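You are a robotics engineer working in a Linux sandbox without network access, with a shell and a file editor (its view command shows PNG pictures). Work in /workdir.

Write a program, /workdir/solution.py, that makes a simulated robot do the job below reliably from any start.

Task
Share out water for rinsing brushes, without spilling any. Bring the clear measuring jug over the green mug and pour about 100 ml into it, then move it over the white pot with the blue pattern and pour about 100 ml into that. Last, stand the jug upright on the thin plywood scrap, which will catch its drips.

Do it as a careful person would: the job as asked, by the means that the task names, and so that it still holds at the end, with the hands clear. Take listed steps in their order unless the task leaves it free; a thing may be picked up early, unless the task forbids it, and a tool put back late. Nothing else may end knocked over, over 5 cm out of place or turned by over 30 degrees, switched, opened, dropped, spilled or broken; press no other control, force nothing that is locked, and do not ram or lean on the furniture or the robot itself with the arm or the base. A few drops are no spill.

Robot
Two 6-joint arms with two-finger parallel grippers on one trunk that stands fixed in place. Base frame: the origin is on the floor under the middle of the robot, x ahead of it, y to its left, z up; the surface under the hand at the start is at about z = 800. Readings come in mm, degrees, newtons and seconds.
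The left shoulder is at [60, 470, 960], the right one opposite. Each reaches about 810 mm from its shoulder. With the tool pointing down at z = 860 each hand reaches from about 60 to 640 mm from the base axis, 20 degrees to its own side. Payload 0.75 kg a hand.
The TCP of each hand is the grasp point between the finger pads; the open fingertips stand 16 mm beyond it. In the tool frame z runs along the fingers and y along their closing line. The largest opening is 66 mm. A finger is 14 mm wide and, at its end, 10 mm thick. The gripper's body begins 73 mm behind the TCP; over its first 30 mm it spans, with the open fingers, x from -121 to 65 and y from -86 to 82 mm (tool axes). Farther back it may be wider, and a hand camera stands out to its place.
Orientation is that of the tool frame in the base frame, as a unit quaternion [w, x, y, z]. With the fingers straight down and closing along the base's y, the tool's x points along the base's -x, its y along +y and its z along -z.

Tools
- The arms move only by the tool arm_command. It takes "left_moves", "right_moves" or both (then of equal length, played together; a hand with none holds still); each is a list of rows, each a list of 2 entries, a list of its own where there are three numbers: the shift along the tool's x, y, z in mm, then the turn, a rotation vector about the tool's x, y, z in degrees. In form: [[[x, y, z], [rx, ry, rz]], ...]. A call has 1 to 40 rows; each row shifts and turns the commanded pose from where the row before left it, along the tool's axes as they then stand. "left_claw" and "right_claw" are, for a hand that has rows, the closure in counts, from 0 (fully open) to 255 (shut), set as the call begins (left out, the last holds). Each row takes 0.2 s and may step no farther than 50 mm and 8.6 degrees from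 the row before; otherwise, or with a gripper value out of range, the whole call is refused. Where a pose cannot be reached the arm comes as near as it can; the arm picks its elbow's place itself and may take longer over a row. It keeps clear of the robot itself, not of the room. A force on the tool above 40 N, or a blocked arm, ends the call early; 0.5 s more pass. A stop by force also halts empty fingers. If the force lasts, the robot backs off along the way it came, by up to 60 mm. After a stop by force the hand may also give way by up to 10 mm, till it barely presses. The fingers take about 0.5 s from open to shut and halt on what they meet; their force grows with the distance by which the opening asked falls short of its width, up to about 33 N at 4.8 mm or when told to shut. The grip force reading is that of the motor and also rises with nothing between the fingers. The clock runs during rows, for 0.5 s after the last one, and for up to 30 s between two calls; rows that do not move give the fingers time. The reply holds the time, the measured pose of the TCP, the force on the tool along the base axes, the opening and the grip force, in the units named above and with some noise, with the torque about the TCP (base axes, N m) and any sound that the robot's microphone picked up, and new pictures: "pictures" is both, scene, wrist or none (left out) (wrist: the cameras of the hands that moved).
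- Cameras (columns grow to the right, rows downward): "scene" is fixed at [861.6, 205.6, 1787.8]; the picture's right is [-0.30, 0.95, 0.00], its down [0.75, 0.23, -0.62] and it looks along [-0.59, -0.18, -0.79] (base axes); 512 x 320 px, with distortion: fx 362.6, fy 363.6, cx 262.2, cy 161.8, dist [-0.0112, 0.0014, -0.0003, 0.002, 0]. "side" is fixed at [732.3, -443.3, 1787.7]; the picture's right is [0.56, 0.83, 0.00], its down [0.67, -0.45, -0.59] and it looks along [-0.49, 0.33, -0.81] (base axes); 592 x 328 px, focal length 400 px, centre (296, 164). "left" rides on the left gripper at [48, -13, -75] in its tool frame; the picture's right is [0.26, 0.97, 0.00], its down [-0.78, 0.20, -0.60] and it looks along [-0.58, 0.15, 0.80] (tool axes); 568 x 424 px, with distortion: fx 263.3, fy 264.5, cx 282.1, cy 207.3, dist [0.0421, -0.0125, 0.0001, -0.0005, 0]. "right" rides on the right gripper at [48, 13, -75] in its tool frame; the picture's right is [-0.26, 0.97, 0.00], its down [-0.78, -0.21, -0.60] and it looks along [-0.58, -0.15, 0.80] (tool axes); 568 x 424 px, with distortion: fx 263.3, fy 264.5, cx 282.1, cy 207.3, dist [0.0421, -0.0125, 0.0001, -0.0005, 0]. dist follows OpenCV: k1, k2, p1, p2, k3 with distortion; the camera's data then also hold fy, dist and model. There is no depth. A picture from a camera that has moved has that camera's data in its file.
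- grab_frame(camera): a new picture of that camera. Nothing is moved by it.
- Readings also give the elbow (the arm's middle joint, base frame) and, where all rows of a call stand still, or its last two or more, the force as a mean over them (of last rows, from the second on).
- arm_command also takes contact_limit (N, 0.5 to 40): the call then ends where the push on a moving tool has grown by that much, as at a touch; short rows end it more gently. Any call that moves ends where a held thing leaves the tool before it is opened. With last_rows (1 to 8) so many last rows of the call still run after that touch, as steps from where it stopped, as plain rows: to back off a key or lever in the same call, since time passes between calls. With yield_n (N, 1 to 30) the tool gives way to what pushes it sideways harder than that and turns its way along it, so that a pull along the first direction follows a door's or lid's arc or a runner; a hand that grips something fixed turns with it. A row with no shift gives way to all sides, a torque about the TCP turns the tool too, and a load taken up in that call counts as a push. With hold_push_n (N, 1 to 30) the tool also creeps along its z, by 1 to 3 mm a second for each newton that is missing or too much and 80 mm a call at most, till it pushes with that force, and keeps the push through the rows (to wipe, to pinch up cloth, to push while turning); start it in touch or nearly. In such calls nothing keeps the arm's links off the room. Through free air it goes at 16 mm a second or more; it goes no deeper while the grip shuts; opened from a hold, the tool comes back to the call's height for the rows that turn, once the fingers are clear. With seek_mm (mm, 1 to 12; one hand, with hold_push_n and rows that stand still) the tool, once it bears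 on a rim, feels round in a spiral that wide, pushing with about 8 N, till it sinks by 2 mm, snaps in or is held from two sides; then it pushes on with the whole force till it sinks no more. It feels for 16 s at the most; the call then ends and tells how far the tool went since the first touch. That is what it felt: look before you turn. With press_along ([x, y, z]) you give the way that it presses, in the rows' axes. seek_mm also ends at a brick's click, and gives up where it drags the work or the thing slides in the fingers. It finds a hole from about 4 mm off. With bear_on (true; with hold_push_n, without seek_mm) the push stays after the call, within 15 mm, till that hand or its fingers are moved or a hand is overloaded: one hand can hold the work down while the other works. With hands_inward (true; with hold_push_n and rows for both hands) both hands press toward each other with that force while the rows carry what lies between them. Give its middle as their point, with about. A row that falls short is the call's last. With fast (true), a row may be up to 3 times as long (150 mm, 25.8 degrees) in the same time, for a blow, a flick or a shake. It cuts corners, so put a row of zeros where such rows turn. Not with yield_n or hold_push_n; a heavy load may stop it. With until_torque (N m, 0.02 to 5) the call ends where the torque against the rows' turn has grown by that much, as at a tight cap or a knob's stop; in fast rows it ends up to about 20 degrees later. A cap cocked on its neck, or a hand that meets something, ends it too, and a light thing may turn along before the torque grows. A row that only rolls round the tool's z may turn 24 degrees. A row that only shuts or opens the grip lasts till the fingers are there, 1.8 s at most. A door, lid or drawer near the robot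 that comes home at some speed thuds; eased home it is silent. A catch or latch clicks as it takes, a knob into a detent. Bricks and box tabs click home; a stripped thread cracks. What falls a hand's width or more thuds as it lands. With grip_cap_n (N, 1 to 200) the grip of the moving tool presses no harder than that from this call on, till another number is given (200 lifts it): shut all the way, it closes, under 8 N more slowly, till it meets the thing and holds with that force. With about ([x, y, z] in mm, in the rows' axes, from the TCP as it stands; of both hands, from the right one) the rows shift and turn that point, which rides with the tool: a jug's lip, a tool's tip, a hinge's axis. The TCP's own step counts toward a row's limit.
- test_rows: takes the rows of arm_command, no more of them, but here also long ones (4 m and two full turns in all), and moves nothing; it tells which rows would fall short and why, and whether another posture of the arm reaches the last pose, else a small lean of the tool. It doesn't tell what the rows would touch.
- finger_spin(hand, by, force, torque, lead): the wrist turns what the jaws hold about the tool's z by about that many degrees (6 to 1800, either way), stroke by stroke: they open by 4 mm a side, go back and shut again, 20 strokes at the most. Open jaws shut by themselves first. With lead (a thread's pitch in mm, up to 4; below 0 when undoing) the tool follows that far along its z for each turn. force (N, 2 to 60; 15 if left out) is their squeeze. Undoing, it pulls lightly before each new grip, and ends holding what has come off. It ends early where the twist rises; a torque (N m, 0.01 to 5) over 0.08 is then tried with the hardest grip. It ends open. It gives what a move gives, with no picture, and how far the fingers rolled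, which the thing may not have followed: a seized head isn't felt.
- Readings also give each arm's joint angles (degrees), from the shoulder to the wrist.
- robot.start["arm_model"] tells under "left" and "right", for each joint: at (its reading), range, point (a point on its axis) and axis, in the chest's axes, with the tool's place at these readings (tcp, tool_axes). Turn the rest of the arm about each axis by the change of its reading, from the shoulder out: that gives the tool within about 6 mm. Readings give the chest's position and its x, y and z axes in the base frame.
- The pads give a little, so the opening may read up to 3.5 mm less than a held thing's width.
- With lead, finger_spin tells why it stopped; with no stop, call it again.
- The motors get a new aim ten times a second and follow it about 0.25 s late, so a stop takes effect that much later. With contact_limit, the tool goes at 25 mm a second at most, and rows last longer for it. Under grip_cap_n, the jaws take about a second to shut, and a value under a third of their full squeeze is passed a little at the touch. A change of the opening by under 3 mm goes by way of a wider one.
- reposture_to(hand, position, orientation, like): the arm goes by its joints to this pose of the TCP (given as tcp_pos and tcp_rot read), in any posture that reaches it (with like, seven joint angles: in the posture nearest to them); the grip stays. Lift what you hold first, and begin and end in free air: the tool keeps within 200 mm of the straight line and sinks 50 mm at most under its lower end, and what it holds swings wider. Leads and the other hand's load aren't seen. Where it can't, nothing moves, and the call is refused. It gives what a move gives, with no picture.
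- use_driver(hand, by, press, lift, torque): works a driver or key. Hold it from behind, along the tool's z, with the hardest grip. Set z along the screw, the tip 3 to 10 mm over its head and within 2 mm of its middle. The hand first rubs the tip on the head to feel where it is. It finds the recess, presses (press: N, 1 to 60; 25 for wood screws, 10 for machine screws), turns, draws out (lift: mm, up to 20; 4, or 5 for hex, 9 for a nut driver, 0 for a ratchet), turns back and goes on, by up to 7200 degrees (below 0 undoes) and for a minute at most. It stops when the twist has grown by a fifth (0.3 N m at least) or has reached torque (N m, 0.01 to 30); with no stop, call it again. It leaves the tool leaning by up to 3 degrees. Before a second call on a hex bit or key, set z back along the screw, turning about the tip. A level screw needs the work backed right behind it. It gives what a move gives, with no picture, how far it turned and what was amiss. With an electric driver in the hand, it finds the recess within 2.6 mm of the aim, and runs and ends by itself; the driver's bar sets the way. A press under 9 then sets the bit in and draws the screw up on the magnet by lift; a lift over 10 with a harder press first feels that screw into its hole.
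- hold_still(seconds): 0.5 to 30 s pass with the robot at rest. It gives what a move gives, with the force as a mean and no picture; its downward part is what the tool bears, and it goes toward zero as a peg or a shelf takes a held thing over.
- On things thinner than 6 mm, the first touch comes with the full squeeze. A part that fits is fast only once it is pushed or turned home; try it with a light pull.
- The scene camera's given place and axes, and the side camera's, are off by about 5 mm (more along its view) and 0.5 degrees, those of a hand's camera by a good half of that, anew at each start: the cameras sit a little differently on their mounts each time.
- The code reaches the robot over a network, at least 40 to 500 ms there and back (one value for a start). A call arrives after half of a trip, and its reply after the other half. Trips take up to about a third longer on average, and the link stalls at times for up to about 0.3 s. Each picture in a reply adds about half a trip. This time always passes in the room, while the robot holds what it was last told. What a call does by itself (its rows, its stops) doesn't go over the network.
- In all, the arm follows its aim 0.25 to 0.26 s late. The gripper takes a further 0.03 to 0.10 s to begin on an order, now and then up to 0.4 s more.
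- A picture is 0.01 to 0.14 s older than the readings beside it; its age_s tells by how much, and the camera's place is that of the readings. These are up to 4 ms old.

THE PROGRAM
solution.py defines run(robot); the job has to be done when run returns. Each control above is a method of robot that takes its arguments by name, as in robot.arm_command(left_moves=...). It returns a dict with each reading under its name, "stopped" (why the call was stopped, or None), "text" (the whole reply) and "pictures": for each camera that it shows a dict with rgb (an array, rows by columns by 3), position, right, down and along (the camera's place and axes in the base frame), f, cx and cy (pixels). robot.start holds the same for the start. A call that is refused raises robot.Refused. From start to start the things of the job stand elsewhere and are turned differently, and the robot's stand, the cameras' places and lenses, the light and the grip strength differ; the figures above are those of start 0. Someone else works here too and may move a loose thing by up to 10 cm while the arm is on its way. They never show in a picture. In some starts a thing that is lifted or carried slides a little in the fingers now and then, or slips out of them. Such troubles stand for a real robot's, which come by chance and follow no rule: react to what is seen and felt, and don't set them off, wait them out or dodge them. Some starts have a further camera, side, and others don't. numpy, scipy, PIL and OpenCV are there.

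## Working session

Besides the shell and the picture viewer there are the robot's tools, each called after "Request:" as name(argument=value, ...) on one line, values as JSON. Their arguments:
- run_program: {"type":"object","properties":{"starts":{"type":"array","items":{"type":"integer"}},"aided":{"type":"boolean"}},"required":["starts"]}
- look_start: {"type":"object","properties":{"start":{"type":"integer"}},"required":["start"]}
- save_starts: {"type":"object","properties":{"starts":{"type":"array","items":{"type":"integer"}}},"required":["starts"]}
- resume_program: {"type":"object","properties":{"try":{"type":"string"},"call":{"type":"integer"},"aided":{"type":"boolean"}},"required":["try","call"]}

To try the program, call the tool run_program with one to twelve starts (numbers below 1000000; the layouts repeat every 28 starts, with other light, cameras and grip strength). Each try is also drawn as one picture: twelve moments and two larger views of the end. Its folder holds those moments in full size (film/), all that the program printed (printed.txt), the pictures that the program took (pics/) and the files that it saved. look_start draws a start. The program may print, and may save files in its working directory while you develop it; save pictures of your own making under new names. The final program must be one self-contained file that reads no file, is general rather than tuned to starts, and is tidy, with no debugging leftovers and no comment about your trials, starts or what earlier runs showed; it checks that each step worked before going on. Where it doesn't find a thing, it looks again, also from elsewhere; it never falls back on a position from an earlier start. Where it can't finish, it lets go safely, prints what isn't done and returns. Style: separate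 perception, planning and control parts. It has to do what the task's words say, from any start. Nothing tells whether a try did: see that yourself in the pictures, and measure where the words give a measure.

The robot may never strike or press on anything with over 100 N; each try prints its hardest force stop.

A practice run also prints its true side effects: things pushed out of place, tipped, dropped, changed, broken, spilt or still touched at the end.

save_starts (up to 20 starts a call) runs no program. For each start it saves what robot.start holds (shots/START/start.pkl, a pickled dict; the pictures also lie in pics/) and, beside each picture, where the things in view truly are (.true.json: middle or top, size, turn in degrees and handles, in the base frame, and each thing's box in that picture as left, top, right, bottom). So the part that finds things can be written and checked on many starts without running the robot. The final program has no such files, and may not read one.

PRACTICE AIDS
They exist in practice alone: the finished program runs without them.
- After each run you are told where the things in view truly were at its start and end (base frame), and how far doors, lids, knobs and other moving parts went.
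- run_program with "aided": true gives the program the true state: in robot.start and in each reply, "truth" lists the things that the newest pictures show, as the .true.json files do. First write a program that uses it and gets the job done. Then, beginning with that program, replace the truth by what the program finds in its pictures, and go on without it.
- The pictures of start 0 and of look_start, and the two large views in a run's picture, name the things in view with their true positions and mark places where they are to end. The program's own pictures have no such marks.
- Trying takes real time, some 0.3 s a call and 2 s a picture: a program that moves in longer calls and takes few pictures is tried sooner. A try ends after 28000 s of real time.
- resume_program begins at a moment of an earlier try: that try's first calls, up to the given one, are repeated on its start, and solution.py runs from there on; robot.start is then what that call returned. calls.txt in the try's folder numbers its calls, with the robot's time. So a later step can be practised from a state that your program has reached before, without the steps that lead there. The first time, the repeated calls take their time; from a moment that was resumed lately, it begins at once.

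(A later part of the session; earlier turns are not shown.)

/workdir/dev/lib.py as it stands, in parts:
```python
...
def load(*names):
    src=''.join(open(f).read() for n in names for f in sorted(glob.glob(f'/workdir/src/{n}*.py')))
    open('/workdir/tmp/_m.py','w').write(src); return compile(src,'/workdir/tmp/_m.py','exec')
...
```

Request:
run_program(starts=[17,12], aided=true)

```text
start 17: the program crashed; ended at 150 s after 55 calls; force stops 0; side effects: spilled 28 ml or g; spilled 28 ml, and the words allow no drop; something was spilt; picture: runs/010_start17/film.png
truly, at the start (base frame, mm): measuring jug middle [342.0, -110.0, 872.0], turned 161.0 degrees; mug middle [447.0, 44.0, 847.0], turned 167.0 degrees; flower pot middle [440.0, -403.0, 863.0], turned 9.0 degrees; plywood scrap middle [364.0, 222.0, 803.0], turned -174.0 degrees
truly, at the end (base frame, mm): measuring jug middle [342.0, -121.0, 872.0], turned 147.0 degrees; mug middle [447.0, 44.0, 847.0], turned 167.0 degrees; flower pot middle [440.0, -403.0, 863.0], turned 9.0 degrees; plywood scrap middle [364.0, 222.0, 803.0], turned -174.0 degrees
truly, parts that move: measuring tape hook slides from 0 (shut) to 50 (open) mm: 50 at the start, 50 to 50 on the way, 50 at the end; measuring tape slides from 0 (shut) to 50 (open) mm: 50 at the start, 50 to 50 on the way, 50 at the end
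jug [2.9, 1.8, -0.4] set()
grasp 12 0 right 1 -1 0.2
  looks 2 sd [0.3, 0.2, 0.3, 1.3, 1.1, 0.9] jug [2.2, 1.7, -0.3] off [0.4, 1.9]
no route
grasp 26 10 right 1 -1 0.0
  looks 1 sd [0.2, 0.2, 0.3, 1.0, 0.9, 0.9] jug [2.3, 1.5, -0.3] off [0.5, 1.7]
  in c[-2, 0, 1] h[-2, -1, 1] droop 0 yaw 0 tilt 0/0 w30.0 f0
  shut c[-1, -6, -1] h[0, -2, 0] droop 1 yaw -3 tilt 1/1 w10.1 f33
  lift c[-4, -15, -23] h[-2, -4, -18] droop 3 yaw -8 tilt 13/1 w9.2 f32
  sag [0.0, -0.1, -0.3, -4.5, 0.0, 3.6]
  t-25 c[-4, -16, -23] h[-2, -4, -18] droop 4 yaw -8 tilt 21/24 w9.2 f33
  skip 35
  t0 c[-4, -15, -22] h[-2, -4, -17] droop 4 yaw -8 tilt 13/1 w9.2 f33
  down c[0, -18, -17] h[2, 2, -19] droop -1 yaw -15 tilt 2/3 w10.4 f33
  left at [3.8, 15.6, 13.7]
grasp 38 17 right 1 -1 0.0
  looks 1 sd [0.3, 0.2, 0.4, 0.9, 1.1, 1.3] jug [1.3, 3.1, -0.8] off [0.8, 3.5]
REFUSED arm_command row 3 steps farther than a row can; nothing moved
Traceback (most recent call last):
  File "solution.py", line 1324, in run
    try: _run(log)
         ~~~~^^^^^
  File "solution.py", line 1351, in _run
    if not j.go(H,way_in[0]): print('no route'); continue
           ~~~~^^^^^^^^^^^^^
  File "solution.py", line 1266, in go
    self.arms.follow(hand, piece, Arms.BRISK)
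    ~~~~~~~~~~~~~~~~^^^^^^^^^^^^^^^^^^^^^^^^^
  File "solution.py", line 1214, in follow
    reply = self.send(hand, postures, **(options if call == calls - 1 else {}))
  File "solution.py", line 1191, in send
    reply = self.note(self.robot.arm_command(**{hand + "_moves": rows}, **options))
                      ~~~~~~~~~~~~~~~~~~~~~~^^^^^^^^^^^^^^^^^^^^^^^^^^^^^^^^^^^^^^
  File "solution.py", line 1312, in call
    try: r=getattr(s._r,name)(**kw)
           ~~~~~~~~~~~~~~~~~~^^^^^^
Refused: row 3 steps farther than a row can; nothing moved

start 12: the program crashed; ended at 246 s after 102 calls; force stops 0; side effects: jug tipped; spilled 295 ml or g; spilled 295 ml, and the words allow no drop; jug was dropped, not set down; something was spilt; picture: runs/010_start12/film.png
truly, at the start (base frame, mm): measuring jug middle [520.0, -97.0, 872.0], turned -98.0 degrees; mug middle [496.0, 90.0, 847.0], turned -109.0 degrees; flower pot middle [469.0, -431.0, 863.0], turned 94.0 degrees; plywood scrap middle [350.0, 146.0, 803.0], turned 85.0 degrees
truly, at the end (base frame, mm): measuring jug middle [574.0, -233.0, 848.0], turned -38.0 degrees; mug middle [496.0, 90.0, 847.0], turned -109.0 degrees; flower pot middle [469.0, -431.0, 863.0], turned 94.0 degrees; plywood scrap middle [350.0, 146.0, 803.0], turned 85.0 degrees; measuring tape hook middle [770.0, -9.0, 817.0], slid to 50.0 (shut 0.0, open 50.0); measuring tape middle [795.0, 49.0, 817.0], slid to 50.0 (shut 0.0, open 50.0)
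truly, parts that move: measuring tape hook slides from 0 (shut) to 50 (open) mm: 50 at the start, 50 to 50 on the way, 50 at the end; measuring tape slides from 0 (shut) to 50 (open) mm: 50 at the start, 50 to 50 on the way, 50 at the end
1] set()
grasp 12 0 right -1 -1 0.2
  looks 1 sd [0.3, 0.2, 0.3, 1.0, 1.0, 1.3] jug [-1.0, 0.8, 0.4] off [-1.1, -0.8]
  in c[-1, 1, -1] h[0, 1, 0] droop 0 yaw -0 tilt 0/0 w29.9 f0
  shut c[0, 1, 0] h[0, 1, 0] droop -0 yaw 0 tilt 0/0 w9.7 f33
  lift c[-3, 1, -5] h[-2, 0, -1] droop 3 yaw 0 tilt 3/0 w9.6 f32
  sag [0.0, -1.0, -0.4, -0.4, 0.0, 1.5]
  t-25 c[-2, 1, -5] h[-1, 1, -1] droop 3 yaw 0 tilt 22/25 w9.6 f34
  t35 c[-4, 0, -6] h[-4, 1, -3] droop 3 yaw -0 tilt 37/34 w9.6 f32
  t0 c[-3, 1, -12] h[-2, 1, -8] droop 3 yaw 1 tilt 4/0 w9.6 f33
  down c[-1, 5, -10] h[0, 3, -8] droop 2 yaw 2 tilt 0/2 w9.6 f33
  left at [1.4, 0.7, -1.6]
grasp 26 10 right -1 -1 0.0
  looks 1 sd [0.4, 0.2, 0.3, 1.0, 1.2, 1.5] jug [-1.0, -0.4, 0.8] off [-0.6, -0.4]
  in c[0, 0, 0] h[0, 1, 0] droop 0 yaw -1 tilt 0/0 w29.7 f0
  shut c[-2, 5, -2] h[-1, 2, -1] droop 0 yaw 2 tilt 0/1 w9.8 f33
  lift c[-4, 14, -16] h[-2, 4, -12] droop 3 yaw 7 tilt 12/0 w9.7 f34
  sag [0.3, -1.0, -0.4, -0.3, 0.1, 2.1]
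  t-25 c[-4, 14, -16] h[-2, 4, -11] droop 4 yaw 7 tilt 23/25 w9.7 f33
  t35 c[-6, 17, -21] h[-3, 5, -17] droop 3 yaw 9 tilt 40/33 w9.6 f33
  t0 c[-4, 16, -21] h[-3, 4, -16] droop 4 yaw 8 tilt 13/0 w9.6 f33
  down c[-4, 24, -17] h[0, 2, -18] droop 0 yaw 16 tilt 4/3 w10.1 f33
  left at [17.3, -7.2, -17.2]
grasp 38 17 right -1 -1 0.0
  looks 1 sd [0.5, 0.2, 0.5, 1.2, 1.2, 1.3] jug [2.2, -1.7, -6.3] off [1.4, -1.0]
  in c[2, -1, 1] h[2, -9, 1] droop 0 yaw 6 tilt 0/0 w29.9 f0
  shut c[1, 4, -1] h[2, -9, 0] droop 1 yaw 9 tilt 1/0 w9.8 f33
Traceback (most recent call last):
  File "solution.py", line 1324, in run
    try: _run(log)
         ~~~~^^^^^
  File "solution.py", line 1354, in _run
    up=way_up[np.isfinite(P.strain(way_up))]; A.follow(H,up,A.SLOW); A.settle(H); inhand('lift',H,g); print('  sag',_r(A.sag[H]-sag,1))
                                              ~~~~~~~~^^^^^^^^^^^^^
  File "solution.py", line 1214, in follow
    reply = self.send(hand, postures, **(options if call == calls - 1 else {}))
  File "solution.py", line 1196, in send
    raise Trouble(f"the {hand} arm was stopped: {reply['stopped'] or 'it fell short'}")
<run_path>.Trouble: the right arm was stopped: stopped in row 34 (right hand): the held thing left the tool; the commanded pose is now the measured one
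```

View /workdir/runs/010_start17/film.png

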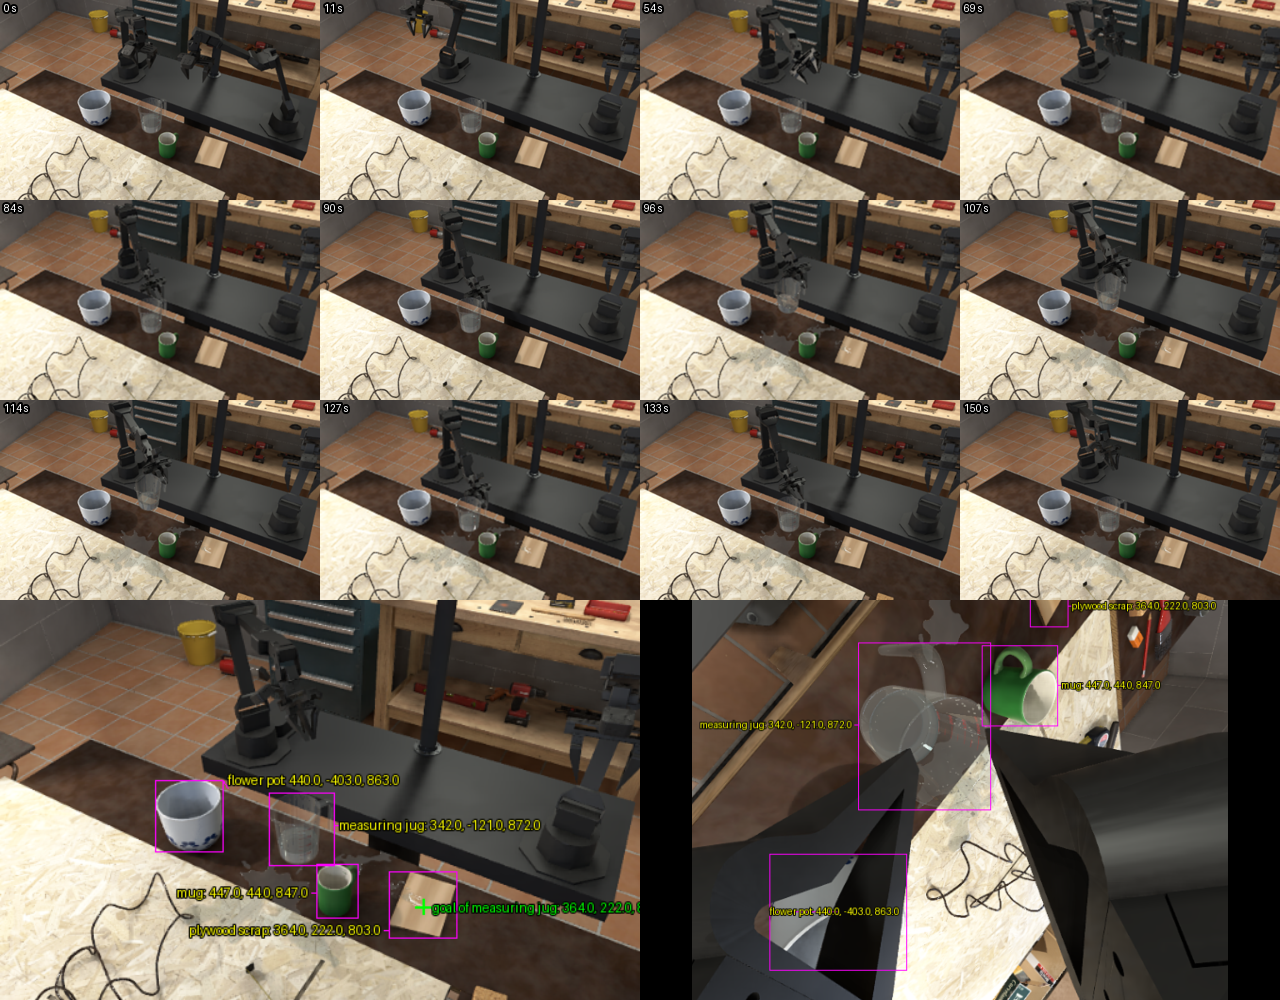

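```bash
cd /workdir/runs; ls 010_start17 010_start17/film; cat 010_start17/calls.txt | cut -c1-220 | tail -45
```

```text
010_start17:
calls.pkl
calls.txt
film
film.png
pics
printed.txt
solution.py

010_start17/film:
00_0s.png
01_11s.png
02_54s.png
03_69s.png
04_84s.png
05_90s.png
06_96s.png
07_107s.png
08_114s.png
09_127s.png
10_133s.png
11_150s.png
10 48.3 s arm_command
11 53.8 s arm_command
12 57.4 s arm_command
13 58.1 s arm_command
14 60.7 s arm_command
15 63.1 s arm_command
16 68.9 s arm_command
17 69.7 s arm_command
18 71.8 s arm_command
19 75.9 s arm_command
20 80.9 s arm_command
21 83.9 s arm_command
22 85.1 s arm_command
23 88.3 s arm_command
24 88.3 s grab_frame
25 90.2 s arm_command
26 90.2 s grab_frame
27 96.3 s arm_command
28 102.3 s arm_command
29 103.5 s arm_command
30 104.6 s arm_command
31 105.8 s arm_command
32 107.0 s arm_command
33 107.1 s grab_frame
34 110.4 s arm_command
35 110.5 s grab_frame
36 113.7 s arm_command
37 113.8 s grab_frame
38 118.8 s arm_command
39 120.0 s arm_command
40 121.2 s arm_command
41 122.4 s arm_command
42 123.6 s arm_command
43 126.0 s arm_command
44 127.2 s arm_command
45 127.3 s grab_frame
46 129.2 s arm_command
47 132.4 s arm_command
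48 132.5 s grab_frame
49 134.4 s arm_command
50 138.4 s arm_command
51 143.9 s arm_command
52 146.7 s arm_command
53 147.5 s arm_command
54 149.8 s arm_command
```

```bash
cd /workdir/runs; cat > ../dev/sc.py <<'E'
import pickle,sys,numpy as np
np.set_printoptions(suppress=True,linewidth=200,precision=1)
C=pickle.load(open(f'/workdir/runs/{sys.argv[1]}/calls.pkl','rb')); H=sys.argv[4] if len(sys.argv)>4 else 'right'
for i in range(int(sys.argv[2]),min(len(C),int(sys.argv[3]))):
    n,kw,r=C[i]
    rows=kw.get(H+'_moves',[]); m=np.array([[np.linalg.norm(a),np.linalg.norm(b)] for a,b in rows]).reshape(-1,2)
    print(i,n,{k:v for k,v in kw.items() if 'moves' not in k and k not in('position','orientation','like')},len(rows),m.max(0,initial=0),r.get('t'),np.delete(r.get(H+'_joint angles',[0]*7),2),r.get(H+'_tcp_pos'),r.get(H+'_contact_force'),r.get(H+'_grip_width'),r.get('stopped') or '',r.get('refused',''))
E
python ../dev/sc.py 010_start17 20 56; python - <<'E'
import pickle
C=pickle.load(open('/workdir/runs/010_start17/calls.pkl','rb'))
print(C[27][2]['text'][:1500])
E
```

```text
20 arm_command {} 22 [40.1  7.3] 80.9 [ 73.5 -20.7 162.1  22.5 -61.3   5.6] [216.2, -179.1, 1053.8] [1.9, 0.5, 9.1] 30.0  
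21 arm_command {} 12 [23.   5.9] 83.9 [ 65.    1.3 150.3   2.6 -35.7  -2.9] [229.2, -119.8, 907.8] [-5.6, -9.7, 2.2] 30.0  
22 arm_command {} 3 [18.5  2.7] 85.1 [ 64.9   0.3 149.8   3.1 -35.2  -3.1] [231.9, -117.6, 915.6] [-2.8, 0.1, -12.3] 30.0  
23 arm_command {} 13 [9.8 1.3] 88.3 [ 64.2  12.  140.4   1.4 -37.6  -2.1] [255.0, -74.6, 891.8] [-5.7, -8.8, 7.4] 30.0  
24 grab_frame {'camera': 'scene'} 0 [0. 0.] None [0 0 0 0 0 0] None None None  
25 arm_command {'right_claw': 255} 5 [0. 0.] 90.2 [ 64.2  12.1 140.2   1.8 -38.1  -3. ] [255.6, -73.1, 892.9] [-2.8, -8.7, 5.5] 10.1  
26 grab_frame {'camera': 'scene'} 0 [0. 0.] None [0 0 0 0 0 0] None None None  
27 arm_command {} 27 [11.5  1. ] 96.3 [ 64.1 -10.9 131.8  27.4  -5.7 -26.9] [260.1, -79.7, 1024.9] [-2.8, 2.9, -12.0] 9.2  
28 arm_command {} 27 [1.  0.2] 102.3 [ 64.2 -13.2 129.7  89.3  -3.6 -88.9] [261.4, -82.3, 1042.9] [0.0, 4.1, -4.8] 9.2  
29 arm_command {} 3 [5.8 0.7] 103.5 [ 64.2 -13.3 128.9  98.9  -4.  -98.5] [263.7, -81.5, 1048.3] [3.4, -0.3, -5.0] 9.3  
30 arm_command {} 3 [5.1 0.6] 104.6 [ 64.2 -13.4 128.9  98.8  -3.9 -98.5] [263.4, -81.3, 1048.8] [4.7, 7.2, -1.2] 9.2  
31 arm_command {} 3 [1.6 0.1] 105.8 [ 64.2 -13.4 128.9  96.5  -3.9 -96.2] [263.0, -81.3, 1049.4] [3.9, 12.0, -1.2] 9.2  
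32 arm_command {} 3 [0.8 0.9] 107.0 [ 64.2 -13.4 128.9  93.8  -3.7 -94.4] [262.2, -80.6, 1049.5] [4.1, 13.3, -1.2] 9.2  
33 grab_frame {'camera': 'scene'} 0 [0. 0.] None [0 0 0 0 0 0] None None None  
34 arm_command {} 13 [5.2 3.9] 110.4 [ 71.6 -11.5 131.9  57.7 -22.3 -76.6] [258.9, -75.6, 1055.5] [1.5, -0.9, 2.0] 9.2  
35 grab_frame {'camera': 'scene'} 0 [0. 0.] None [0 0 0 0 0 0] None None None  
36 arm_command {} 13 [8.6 3.8] 113.7 [ 64.4 -13.2 129.4  83.6  -3.6 -83.9] [260.7, -80.7, 1046.7] [-1.9, 2.3, -4.0] 9.2  
37 grab_frame {'camera': 'scene'} 0 [0. 0.] None [0 0 0 0 0 0] None None None  
38 arm_command {} 22 [21.9  0.8] 118.8 [ 64.4   7.1 139.6  -2.3 -33.7   0.4] [248.5, -67.3, 921.3] [-0.3, 2.4, 12.1] 9.3  
39 arm_command {} 3 [11.   2.2] 120.0 [ 64.5   7.3 139.8  -1.1 -33.4  -2. ] [249.5, -69.2, 918.3] [-1.7, 1.2, 9.7] 9.3  
40 arm_command {} 3 [7.8 2. ] 121.2 [ 64.5   7.6 140.1   1.9 -33.4  -3.9] [253.5, -73.5, 914.0] [-2.0, 4.1, 12.7] 9.9  
41 arm_command {} 3 [2.  1.5] 122.4 [ 64.3   7.6 140.1   1.4 -33.1  -2.6] [253.6, -73.9, 913.0] [-7.7, 0.5, 10.6] 10.4  
42 arm_command {} 3 [2.  0.6] 123.6 [ 64.3   7.6 140.1   1.7 -33.1  -2.6] [254.1, -74.3, 912.8] [-6.7, 0.8, 11.0] 10.4  
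43 arm_command {} 9 [5.2 1.6] 126.0 [ 64.3   9.9 140.1   1.7 -38.4  -2.9] [256.7, -70.0, 911.4] [-7.0, -3.7, 26.0] 10.3  
44 arm_command {} 3 [5.9 1.5] 127.2 [ 64.3  10.2 140.2   1.1 -38.9  -2.9] [256.0, -69.3, 910.7] [-4.5, -3.3, 22.9] 10.4  
45 grab_frame {'camera': 'scene'} 0 [0. 0.] None [0 0 0 0 0 0] None None None  
46 arm_command {'right_claw': 139} 5 [0. 0.] 129.2 [ 64.   10.2 140.1   0.7 -38.9  -3.8] [256.7, -69.8, 911.4] [-0.6, -0.7, -1.6] 29.9  
47 arm_command {} 13 [10.4  1.2] 132.4 [ 64.7   3.  152.    2.1 -45.1  -4.3] [231.3, -120.0, 916.4] [4.7, 8.8, -12.4] 29.9  
48 grab_frame {'camera': 'scene'} 0 [0. 0.] None [0 0 0 0 0 0] None None None  
49 arm_command {'right_claw': 0} 5 [0. 0.] 134.4 [ 64.8   2.8 152.1   2.4 -44.6  -4.5] [231.0, -120.9, 915.9] [4.9, 8.1, -10.2] 65.8  
50 arm_command {} 16 [35.1  7.2] 138.4 [104.6 -18.3 172.8 -23.9 -77.  -24.3] [-85.0, -227.4, 1028.5] [-6.2, 8.5, -10.4] 65.8  
51 arm_command {} 23 [25.5  7.4] 143.9 [ 76.1 -19.2 118.1 143.  -25.5 -75.2] [212.0, -73.2, 1121.3] [-3.5, -9.5, -7.3] 65.8  
52 arm_command {} 11 [18.1  5.6] 146.7 [ 62.5 -21.6 113.9 174.5 -53.6 -93.6] [238.6, -160.6, 1084.4] [0.2, 4.5, -6.3] 65.8  
53 arm_command {'pictures': 'wrist'} 1 [0. 0.] 147.5 [ 62.4 -21.6 113.9 174.5 -53.6 -93.6] [238.6, -160.7, 1084.6] [0.2, 5.4, -6.2] 65.8  
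54 arm_command {'right_claw': 139} 5 [0. 0.] 149.8 [ 62.3 -21.7 113.8 174.5 -53.9 -93.7] [239.0, -162.0, 1084.9] [-1.6, 3.7, -7.3] 29.8  
55 arm_command {} 24 [40.7 12.1] None [0 0 0 0 0 0] None None None  row 3 steps farther than a row can; nothing moved
t: 96.3
left_tcp_pos: [262.6, 469.7, 1201.5]
left_tcp_rot: [0.175, 0.0, 0.984, -0.001]
left_contact_force: [0.1, -0.5, 1.3]
left_mean force: [0.88, -0.35, 0.38]
left_moment: [0.03, -0.02, 0.01]
left_grip_width: 65.9
left_grip_force: 0.1
left_joint angles: [0.0, -35.5, 0.0, 95.4, 0.0, 99.9, 0.0]
left_elbow: [-66.9, 471.6, 1238.8]
right_tcp_pos: [260.1, -79.7, 1024.9]
right_tcp_rot: [0.459, -0.436, 0.726, 0.268]
right_contact_force: [-2.8, 2.9, -12.0]
right_mean force: [-1.53, 2.91, -11.42]
right_moment: [0.18, 0.27, 0.02]
right_grip_width: 9.2
right_grip_force: 33.1
right_joint angles: [64.1, -10.9, 0.0, 131.8, 27.4, -5.7, -26.9]
right_elbow: [61.4, -469.2, 1263.2]
right joints allow a turn about the tool's z of: [210.0, -150.0]
chest position: [-0.2, 0.1, 960.0]
chest axes: [[1.0, 0.0, -0.0001], [0.0, 1.0, 0.0], [0.0001, 0.0, 1.0]]
```

```bash
cd /workdir/runs/010_start17/film; python - <<'E'
import cv2,numpy as np
ims=[cv2.imread(f) for f in ('05_90s.png','06_96s.png')]
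print(ims[0].shape)
cv2.imwrite('/workdir/tmp/a.png',np.vstack([cv2.resize(i[int(i.shape[0]*.15):int(i.shape[0]*.95),int(i.shape[1]*.2):int(i.shape[1]*.8)],None,fx=2.6,fy=2.0,interpolation=cv2.INTER_CUBIC) for i in ims]))
E
```

```text
(400, 640, 3)
```

View /workdir/tmp/a.png

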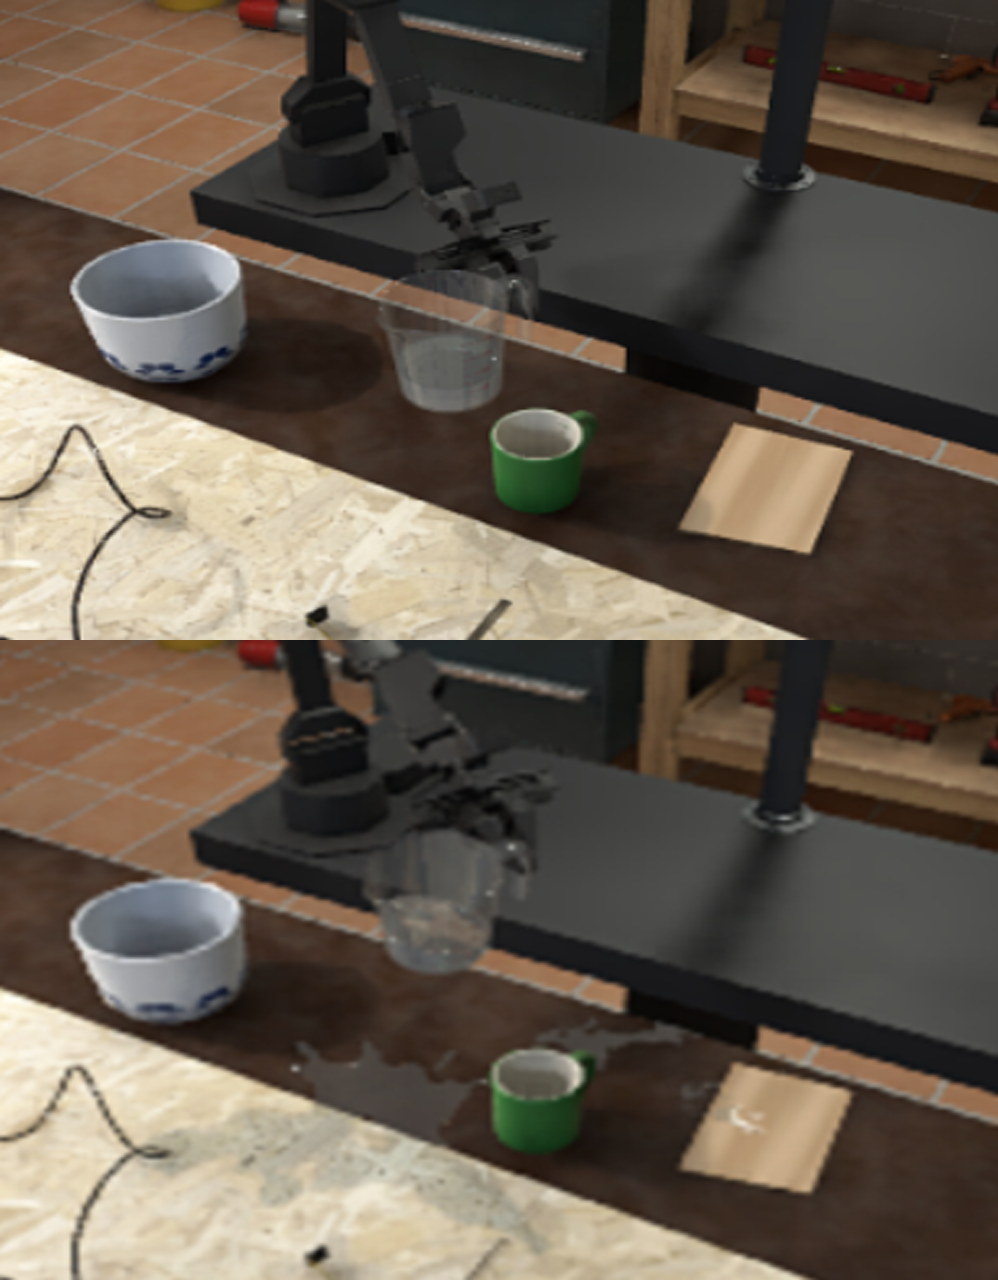

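View /workdir/runs/010_start12/film.png

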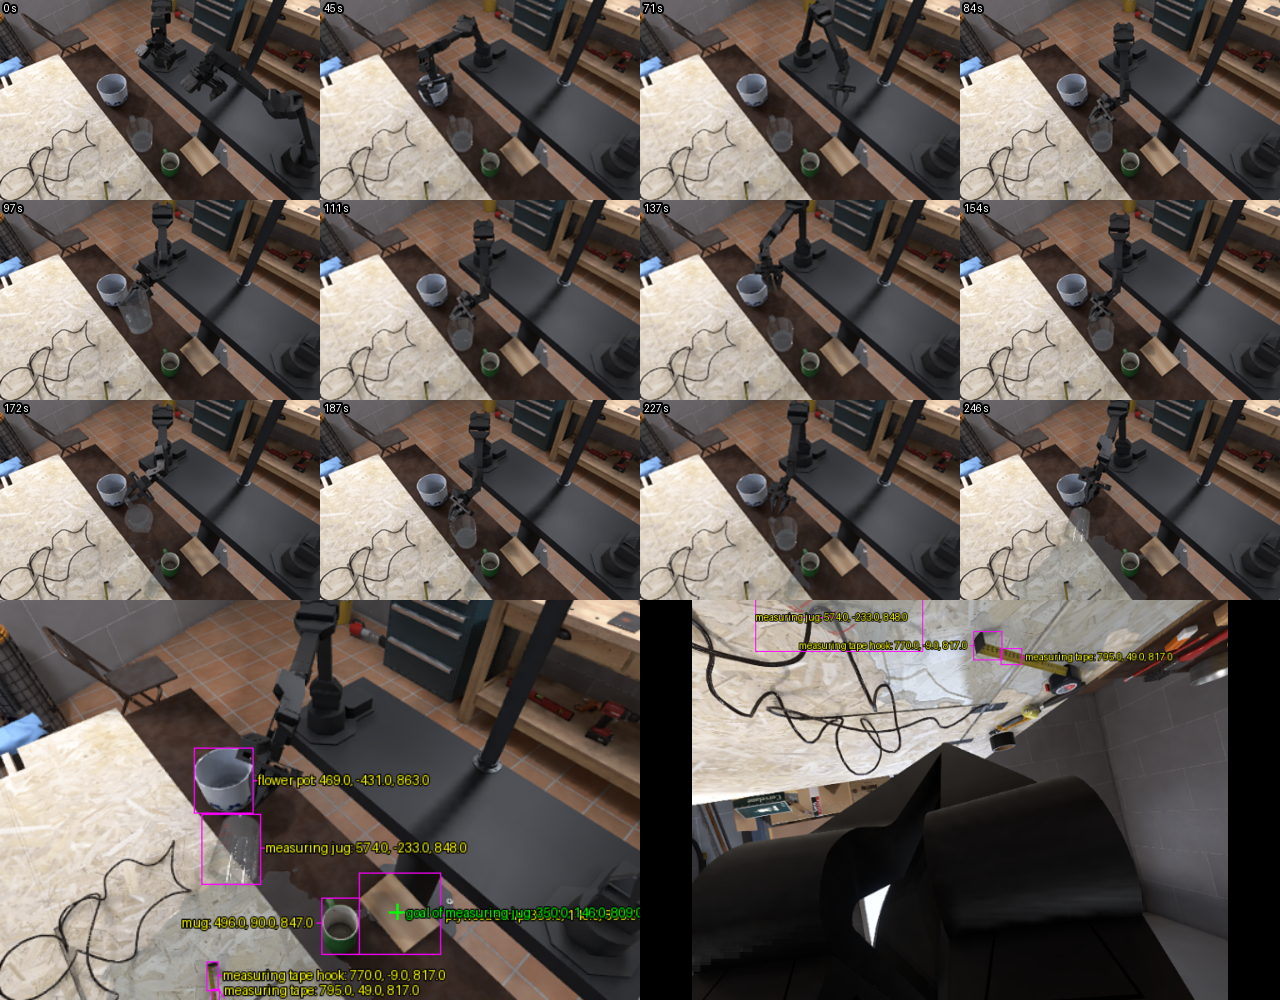

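```bash
cd /workdir/runs; python ../dev/sc.py 010_start12 10 110 | cut -c1-200
```

```text
10 arm_command {'pictures': 'wrist'} 1 [0. 0.] 45.4 [ 26.   31.4  46.4  21.7  81.4 141. ] [539.0, -155.8, 1075.5] [-24.9, -11.5, -11.5] 66.2  
11 arm_command {} 9 [12.6  3.4] 49.5 [ 33.4  15.9  72.9  11.5  59.5 151.7] [495.5, -142.0, 1072.3] [20.3, 12.0, 7.3] 66.2  
12 arm_command {'pictures': 'wrist'} 1 [0. 0.] 50.4 [ 33.4  15.8  73.   11.5  59.5 151.7] [495.3, -142.0, 1072.3] [18.7, 10.8, 6.2] 66.2  
13 arm_command {} 25 [29.3  7.5] 58.2 [ 66.9  43.3  55.1 123.2 -78.    5.9] [434.4, -8.8, 981.5] [-10.6, -25.3, -2.5] 66.2  
14 arm_command {'pictures': 'wrist'} 1 [0. 0.] 59.0 [ 66.9  43.3  55.  123.3 -78.    5.9] [434.4, -8.6, 981.6] [-8.7, -24.2, -3.1] 66.2  
15 arm_command {'right_claw': 139} 5 [0. 0.] 62.4 [ 67.   43.7  54.3 123.4 -78.5   5.4] [433.9, -7.9, 981.5] [-8.6, -25.8, -2.5] 29.9  
16 arm_command {} 11 [39.1  6. ] 65.4 [ 58.4  37.7  47.2 119.  -52.2   9.7] [522.5, 18.1, 1122.7] [-1.1, 0.9, -7.0] 29.9  
17 arm_command {} 23 [26.2  7.2] 70.6 [ 93.3  17.3 121.9  85.8 -42.  -41.9] [167.7, -16.7, 895.5] [-0.3, 14.9, -9.1] 29.9  
18 arm_command {} 14 [35.5  5.3] 74.0 [ 59.7  33.3 112.   73.5 -65.6 -35.1] [450.1, -147.9, 893.2] [-7.2, -10.7, 7.4] 29.9  
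19 arm_command {} 3 [23.7  2.6] 75.3 [ 59.7  32.7 111.7  73.6 -65.8 -35.6] [451.5, -146.8, 900.3] [-1.0, -1.4, -8.4] 29.9  
20 arm_command {} 3 [8.9 1.5] 76.5 [ 59.7  31.7 111.6  73.4 -65.8 -34.9] [452.1, -145.4, 908.8] [1.2, 3.0, -8.3] 29.9  
21 arm_command {} 3 [15.8  2.6] 77.8 [ 59.7  31.7 111.6  73.4 -65.8 -35.3] [452.2, -145.6, 909.0] [3.1, 6.2, -0.5] 29.9  
22 arm_command {} 3 [5.6 0.8] 79.0 [ 59.7  31.7 111.9  73.4 -65.9 -35.4] [451.8, -147.1, 907.8] [2.9, 5.0, 3.0] 29.9  
23 arm_command {} 13 [6.9 0.4] 82.3 [ 52.8  36.2 105.6  68.7 -61.1 -36.2] [504.3, -153.4, 895.2] [-10.3, -10.8, 6.5] 29.9  
24 arm_command {} 3 [1.4 0.6] 83.5 [ 52.8  36.5 105.2  68.5 -61.5 -36.4] [505.3, -152.8, 895.2] [-8.4, -11.5, 5.9] 29.9  
25 grab_frame {'camera': 'scene'} 0 [0. 0.] None [0 0 0 0 0 0] None None None  
26 arm_command {'right_claw': 255} 5 [0. 0.] 85.6 [ 52.8  36.6 105.1  68.5 -61.5 -36.1] [505.8, -152.4, 895.7] [-9.1, -9.7, 5.2] 9.7  
27 grab_frame {'camera': 'scene'} 0 [0. 0.] None [0 0 0 0 0 0] None None None  
28 arm_command {} 27 [10.8  0.9] 91.9 [ 52.8  18.5 100.6  83.2 -56.8 -65.6] [506.0, -156.7, 1043.9] [-1.0, 1.2, -15.9] 9.6  
29 arm_command {} 3 [13.3  2.9] 93.1 [ 52.8  17.3 100.3  82.8 -56.7 -64.3] [505.6, -156.6, 1057.4] [1.4, 2.0, -12.5] 9.6  
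30 grab_frame {'camera': 'scene'} 0 [0. 0.] None [0 0 0 0 0 0] None None None  
31 arm_command {} 12 [2.9 3.6] 96.4 [ 51.6  15.4 104.   76.6 -52.  -34.9] [505.1, -155.1, 1057.8] [12.3, 17.5, -8.6] 9.6  
32 grab_frame {'camera': 'scene'} 0 [0. 0.] None [0 0 0 0 0 0] None None None  
33 arm_command {} 20 [6.8 4.3] 101.2 [ 54.4  21.1  95.   85.4 -65.7 -99.1] [506.3, -158.6, 1063.6] [-7.5, -12.6, -4.8] 9.6  
34 grab_frame {'camera': 'scene'} 0 [0. 0.] None [0 0 0 0 0 0] None None None  
35 arm_command {} 14 [5.7 3.9] 104.9 [ 52.8  17.7  99.8  82.9 -57.  -64.4] [506.7, -155.8, 1057.9] [10.6, 15.1, -9.0] 9.6  
36 grab_frame {'camera': 'scene'} 0 [0. 0.] None [0 0 0 0 0 0] None None None  
37 arm_command {} 12 [20.5  1.6] 108.2 [ 52.7  33.1 105.1  69.7 -60.6 -39.4] [507.4, -152.0, 922.1] [2.8, 1.7, 2.4] 9.6  
38 arm_command {} 3 [6.7 0.6] 109.5 [ 52.9  33.6 105.2  69.7 -60.7 -39.1] [505.8, -151.1, 917.0] [3.5, 1.9, 1.1] 9.6  
39 arm_command {} 3 [3.  0.6] 110.7 [ 53.   33.7 105.6  69.7 -60.7 -39. ] [504.3, -151.9, 914.3] [3.1, 2.4, 0.7] 9.6  
40 arm_command {} 9 [4.5 1. ] 113.2 [ 52.8  35.6 105.5  68.5 -61.8 -35.3] [505.5, -154.5, 902.4] [-7.6, -10.6, 9.8] 9.6  
41 arm_command {} 3 [2.3 1. ] 114.4 [ 52.7  35.9 105.3  68.2 -62.2 -35.2] [506.4, -154.2, 902.5] [-10.7, -13.1, 11.3] 9.6  
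42 grab_frame {'camera': 'scene'} 0 [0. 0.] None [0 0 0 0 0 0] None None None  
43 arm_command {'right_claw': 139} 5 [0. 0.] 116.5 [ 52.7  36.5 105.2  68.3 -61.8 -36.5] [506.2, -153.8, 896.6] [-5.7, -7.3, 5.9] 29.3  
44 arm_command {} 13 [10.5  1.1] 119.7 [ 59.5  32.3 111.2  73.5 -66.1 -35.6] [453.8, -146.2, 906.5] [8.3, 11.6, -9.1] 29.3  
45 grab_frame {'camera': 'scene'} 0 [0. 0.] None [0 0 0 0 0 0] None None None  
46 arm_command {'right_claw': 0} 5 [0. 0.] 121.8 [ 59.5  32.2 111.5  73.4 -66.3 -35.2] [453.0, -147.7, 906.2] [6.9, 11.8, -9.1] 65.6  
47 arm_command {} 12 [23.8  6.2] 125.3 [ 51.6   7.7 127.6  72.7 -67.9  -1. ] [448.4, -265.0, 1021.0] [7.7, 9.8, -6.4] 65.6  
48 arm_command {} 18 [38.5  6.9] 129.6 [ 11.7 -10.4  80.3  61.7  23.8  44.5] [506.6, -305.1, 1396.2] [1.7, 2.3, -6.6] 65.6  
49 arm_command {} 15 [37.1  6.7] 133.2 [ 23.2   1.2 101.6  47.3  47.7  74.4] [447.2, -186.6, 1064.9] [3.6, 1.1, 5.6] 65.6  
50 arm_command {'pictures': 'wrist'} 1 [0. 0.] 134.0 [ 23.2   1.2 101.6  47.3  47.7  74.4] [447.1, -186.6, 1064.5] [2.6, 0.7, 5.1] 65.6  
51 arm_command {'right_claw': 139} 5 [0. 0.] 136.8 [ 23.2   1.2 102.   47.3  47.6  74.4] [446.2, -186.7, 1061.9] [4.1, 0.2, 5.7] 29.7  
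52 arm_command {} 14 [36.   6.4] 140.3 [ 13.  -34.7  93.7  45.6  63.9  45.3] [299.8, -283.3, 1332.4] [1.0, 3.7, -8.6] 29.7  
53 arm_command {} 19 [33.4  7.2] 144.7 [ 70.1  -7.3 134.6  69.8 -62.3 -46.3] [342.3, -178.0, 1076.3] [3.8, 1.5, 6.7] 29.7  
54 arm_command {} 11 [32.9  3.8] 147.6 [ 52.6  19.2 119.   71.4 -42.3 -45. ] [455.8, -162.0, 918.4] [-9.9, -10.1, 5.1] 29.7  
55 arm_command {} 3 [1.1 0.4] 148.8 [ 52.3  19.3 118.7  71.9 -41.5 -45.6] [456.8, -161.6, 916.8] [-5.7, -6.0, 4.6] 29.7  
56 arm_command {} 13 [6.9 0.1] 152.1 [ 47.   27.3 110.9  65.7 -38.2 -43.4] [506.2, -157.5, 892.8] [-10.7, -9.0, 4.2] 29.7  
57 grab_frame {'camera': 'scene'} 0 [0. 0.] None [0 0 0 0 0 0] None None None  
58 arm_command {'right_claw': 255} 5 [0. 0.] 154.2 [ 46.8  27.3 110.6  65.7 -38.1 -42.7] [507.9, -157.6, 893.6] [-8.6, -8.2, 3.3] 9.8  
59 grab_frame {'camera': 'scene'} 0 [0. 0.] None [0 0 0 0 0 0] None None None  
60 arm_command {} 27 [12.1  0.9] 160.4 [ 46.9  11.3 101.5 101.6 -37.3 -89. ] [509.1, -163.7, 1042.3] [1.5, 1.9, -13.5] 9.7  
61 arm_command {} 3 [12.   2.5] 161.7 [ 47.1  10.3 101.1 101.9 -37.8 -88.4] [507.9, -163.4, 1054.2] [2.9, -0.5, -13.2] 9.7  
62 arm_command {} 3 [2.3 0.8] 162.9 [ 47.1  10.2 101.  101.8 -37.3 -87.4] [508.0, -161.5, 1055.6] [1.7, 2.9, -11.5] 9.7  
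63 grab_frame {'camera': 'scene'} 0 [0. 0.] None [0 0 0 0 0 0] None None None  
64 arm_command {} 13 [3.5 3.6] 166.4 [ 43.9   7.6 109.   75.3 -25.3 -41.6] [504.8, -156.5, 1053.7] [13.2, 15.1, -6.4] 9.7  
65 grab_frame {'camera': 'scene'} 0 [0. 0.] None [0 0 0 0 0 0] None None None  
66 arm_command {} 21 [7.8 4. ] 171.5 [  51.7   17.5   89.3  107.4  -58.7 -122. ] [509.4, -163.9, 1062.6] [-7.4, -9.9, -5.1] 9.6  
67 grab_frame {'camera': 'scene'} 0 [0. 0.] None [0 0 0 0 0 0] None None None  
68 arm_command {} 14 [6.8 3.9] 175.2 [ 47.3  10.3 100.9 101.5 -37.2 -87.3] [507.6, -159.6, 1056.2] [13.0, 16.4, -5.6] 9.6  
69 grab_frame {'camera': 'scene'} 0 [0. 0.] None [0 0 0 0 0 0] None None None  
70 arm_command {} 12 [20.6  1.3] 178.4 [ 47.1  23.8 110.1  69.7 -37.1 -47.4] [507.7, -154.9, 922.3] [2.2, 1.9, 4.2] 9.7  
71 arm_command {} 3 [9.1 1.6] 179.7 [ 47.1  24.  110.5  69.6 -37.8 -46.5] [507.0, -157.7, 919.8] [-0.9, -0.9, 5.5] 9.4  
72 arm_command {} 3 [6.7 1.9] 180.9 [ 47.   24.2 110.5  70.2 -37.4 -48.2] [506.6, -159.0, 916.2] [-1.6, -4.4, 9.1] 9.2  
73 arm_command {} 3 [3.7 0.4] 182.1 [ 47.1  24.3 110.5  70.3 -37.8 -48. ] [506.4, -159.1, 915.8] [-4.5, -9.3, 10.5] 9.2  
74 arm_command {} 3 [2.7 0.8] 183.4 [ 47.1  24.3 110.5  69.9 -37.8 -47.9] [506.6, -158.5, 916.0] [-6.0, -6.0, 11.3] 9.2  
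75 arm_command {} 9 [4.9 0.8] 185.8 [ 47.   25.8 110.4  66.3 -39.2 -42.6] [509.6, -157.4, 910.6] [-5.6, -8.1, 19.1] 10.0  
76 arm_command {} 3 [4.6 0.7] 187.1 [ 47.   25.9 110.4  66.  -39.2 -42.3] [509.7, -157.2, 910.4] [-4.5, -4.1, 14.7] 10.1  
77 grab_frame {'camera': 'scene'} 0 [0. 0.] None [0 0 0 0 0 0] None None None  
78 arm_command {'right_claw': 139} 5 [0. 0.] 189.1 [ 47.   27.4 110.6  65.9 -38.6 -43.4] [507.4, -157.5, 893.9] [1.8, 1.4, 3.8] 30.2  
79 arm_command {} 13 [10.   0.9] 192.5 [ 52.   19.3 118.5  71.9 -41.4 -45.9] [459.4, -162.6, 918.6] [11.5, 10.6, -8.1] 30.2  
80 grab_frame {'camera': 'scene'} 0 [0. 0.] None [0 0 0 0 0 0] None None None  
81 arm_command {'right_claw': 0} 5 [0. 0.] 194.6 [ 52.2  19.2 118.5  72.  -41.7 -46.1] [458.8, -162.6, 919.0] [8.5, 8.6, -5.5] 66.2  
82 arm_command {} 18 [38.3  4.5] 199.2 [ 52.5 -13.2  94.   64.  -37.9 -46.9] [411.2, -193.9, 1392.1] [-0.7, 1.3, -8.2] 66.2  
83 arm_command {} 17 [23.1  7.3] 203.2 [10.4  4.3 31.  33.4 78.2 46.1] [445.7, -289.8, 1438.8] [-15.6, -0.5, -27.4] 66.2  
84 arm_command {} 16 [38.4  7. ] 207.1 [ 12.8  40.6  41.7  49.8 100.4  59.5] [533.1, -209.1, 1058.5] [-7.6, -2.1, 0.6] 66.2  
85 arm_command {'pictures': 'wrist'} 1 [0. 0.] 207.9 [ 12.8  40.6  41.7  49.8 100.4  59.5] [533.0, -209.0, 1058.4] [-8.6, -2.0, 0.6] 66.2  
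86 arm_command {'right_claw': 139} 5 [0. 0.] 210.9 [ 12.8  40.7  41.8  49.8 100.4  59.7] [532.7, -208.5, 1057.6] [0.8, -0.9, 2.5] 29.9  
87 arm_command {} 15 [36.2  5. ] 214.7 [  4.1   2.4  32.   19.  116.2  59.8] [386.5, -388.2, 1336.5] [7.0, 0.4, 6.2] 29.9  
88 arm_command {} 24 [34.8  7.3] 220.2 [ 28.7  -6.4 131.   89.3 -32.2 -76.7] [473.1, -365.6, 999.5] [13.4, 4.4, -0.7] 29.9  
89 arm_command {} 11 [34.4  5.4] 223.0 [ 41.1  11.9 118.8  80.  -13.3 -72.3] [466.8, -175.7, 924.7] [-10.8, -9.4, 4.9] 29.9  
90 arm_command {} 3 [2.5 0.2] 224.3 [ 41.2  12.2 118.4  82.4 -13.1 -74.8] [466.8, -174.0, 923.4] [-10.2, -8.9, 3.2] 29.9  
91 arm_command {} 3 [4.2 0.4] 225.5 [ 41.4  12.2 118.4  79.8 -13.1 -71.8] [466.6, -171.4, 925.2] [1.5, -0.9, 3.3] 29.9  
92 arm_command {} 3 [3.3 0.6] 226.8 [ 41.4  12.2 118.7  79.6 -13.4 -71.5] [465.9, -173.4, 923.1] [1.2, -0.2, 1.9] 29.9  
93 arm_command {} 13 [6.9 0.4] 230.0 [ 39.9  22.6 110.5  69.9 -13.  -62.6] [503.1, -154.5, 887.6] [-11.1, -6.9, 5.7] 29.9  
94 arm_command {} 3 [2.  0.3] 231.2 [ 39.3  22.6 110.3  68.6 -12.  -61.9] [504.7, -155.6, 887.3] [-11.8, -6.2, 6.0] 29.9  
95 arm_command {} 3 [0.4 0.4] 232.5 [ 39.3  22.7 110.3  69.9 -12.  -62.7] [504.8, -156.0, 887.0] [-11.0, -7.4, 6.3] 29.9  
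96 arm_command {} 3 [15.2  1.6] 233.7 [ 39.4  22.7 110.2  70.5 -12.2 -63.7] [505.0, -156.1, 887.4] [-2.2, -2.2, -4.7] 29.9  
97 arm_command {} 3 [5.4 0.7] 235.0 [ 39.4  22.6 110.1  71.5 -12.2 -64.6] [505.2, -156.0, 888.4] [0.0, 2.5, -5.7] 29.9  
98 grab_frame {'camera': 'scene'} 0 [0. 0.] None [0 0 0 0 0 0] None None None  
99 arm_command {'right_claw': 255} 5 [0. 0.] 237.1 [ 39.5  22.5 110.   71.5 -12.4 -63.8] [505.8, -155.6, 890.3] [2.0, 0.2, 0.0] 9.8  
100 grab_frame {'camera': 'scene'} 0 [0. 0.] None [0 0 0 0 0 0] None None None  
101 arm_command {} 34 [7.7 0.2] 245.2 [  39.6    7.9   97.2  148.7  -26.7 -144.9] [507.5, -160.2, 1050.1] [4.3, 3.0, 3.4] 0.2 stopped in row 34 (right hand): the held thing left the tool; the commande
102 reposture_to {'hand': 'right'} 0 [0. 0.] 246.0 [  39.7    7.9   97.2  149.   -27.1 -145.2] [506.7, -160.3, 1049.1] [0.8, -1.2, -3.5] 0.2  
```

```bash
cd /workdir; python - <<'E'
import pickle
C=pickle.load(open('/workdir/runs/010_start17/calls.pkl','rb'))
rows=C[27][1]['right_moves']
open('solution.py','w').write(f'''
rows={rows!r}
def run(robot):
    for i in range(0,26,2):
        r=robot.arm_command(right_moves=rows[i:i+2],pictures='scene')
        j=[x for x in r['truth'] if x['name']=='measuring jug'][0]
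        print(i,r['t'],r['right_tcp_pos'],r['right_grip_width'],j['centre'],j['handles'],j['yaw'],j['tilt'])
''')
E
```

```text
(no output)
```

Request:
resume_program(try="010_start17", call=26, aided=true)

```text
start 17: the program ran to its end; ended at 104 s after 13 calls; force stops 0; side effects: spilled 7 ml or g; spilled 7 ml, and the words allow no drop; jug is still touched; something was spilt; picture: runs/011_start17/film.png
truly, at the start (base frame, mm): measuring jug middle [342.0, -110.0, 872.0], turned 161.0 degrees; mug middle [447.0, 44.0, 847.0], turned 167.0 degrees; flower pot middle [440.0, -403.0, 863.0], turned 9.0 degrees; plywood scrap middle [364.0, 222.0, 803.0], turned -174.0 degrees
truly, at the end (base frame, mm): measuring jug middle [338.0, -121.0, 985.0], turned 153.0 degrees; mug middle [447.0, 44.0, 847.0], turned 167.0 degrees; flower pot middle [440.0, -403.0, 863.0], turned 9.0 degrees; plywood scrap middle [364.0, 222.0, 803.0], turned -174.0 degrees; spray bottle trigger middle [556.0, 752.0, 1025.0], turned to -0.0 degrees (shut 0.0, open 20.0)
truly, parts that move: measuring tape hook slides from 0 (shut) to 50 (open) mm: 50 at the start, 50 to 50 on the way, 50 at the end; measuring tape slides from 0 (shut) to 50 (open) mm: 50 at the start, 50 to 50 on the way, 50 at the end; spray bottle trigger turns from 0 (shut) to 20 (open) degrees: -0 at the start, -0 to -0 on the way, -0 at the end
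0 91.0 [255.2, -73.9, 895.4] 9.7 [341.0, -117.0, 874.0] [[268.0, -85.0, 884.0]] 157.0 2
2 92.0 [255.7, -75.9, 903.3] 9.6 [339.0, -121.0, 879.0] [[267.0, -87.0, 892.0]] 154.0 4
4 93.1 [255.1, -77.5, 917.0] 9.6 [338.0, -123.0, 892.0] [[266.0, -88.0, 905.0]] 154.0 4
6 94.2 [255.3, -77.8, 931.2] 9.6 [338.0, -123.0, 906.0] [[266.0, -88.0, 919.0]] 154.0 4
8 95.2 [256.1, -78.1, 946.2] 9.6 [338.0, -123.0, 921.0] [[266.0, -88.0, 934.0]] 154.0 4
10 96.5 [258.4, -78.0, 966.4] 9.6 [340.0, -123.0, 929.0] [[270.0, -84.0, 941.0]] 151.0 3
12 97.5 [257.8, -78.2, 975.4] 9.6 [339.0, -121.0, 936.0] [[268.0, -84.0, 950.0]] 153.0 5
14 98.6 [257.8, -78.9, 990.5] 9.6 [338.0, -121.0, 951.0] [[267.0, -84.0, 965.0]] 153.0 5
16 99.7 [258.1, -78.6, 1004.4] 9.6 [338.0, -120.0, 965.0] [[267.0, -84.0, 979.0]] 153.0 5
18 100.7 [260.6, -80.0, 1011.7] 9.6 [339.0, -122.0, 972.0] [[269.0, -85.0, 986.0]] 152.0 5
20 101.7 [260.6, -80.1, 1019.5] 9.6 [339.0, -121.0, 980.0] [[268.0, -84.0, 994.0]] 153.0 5
22 102.7 [260.6, -80.3, 1023.4] 9.6 [338.0, -121.0, 984.0] [[268.0, -84.0, 998.0]] 153.0 5
24 103.8 [260.4, -80.2, 1024.2] 9.6 [338.0, -121.0, 985.0] [[267.0, -84.0, 999.0]] 153.0 5
```

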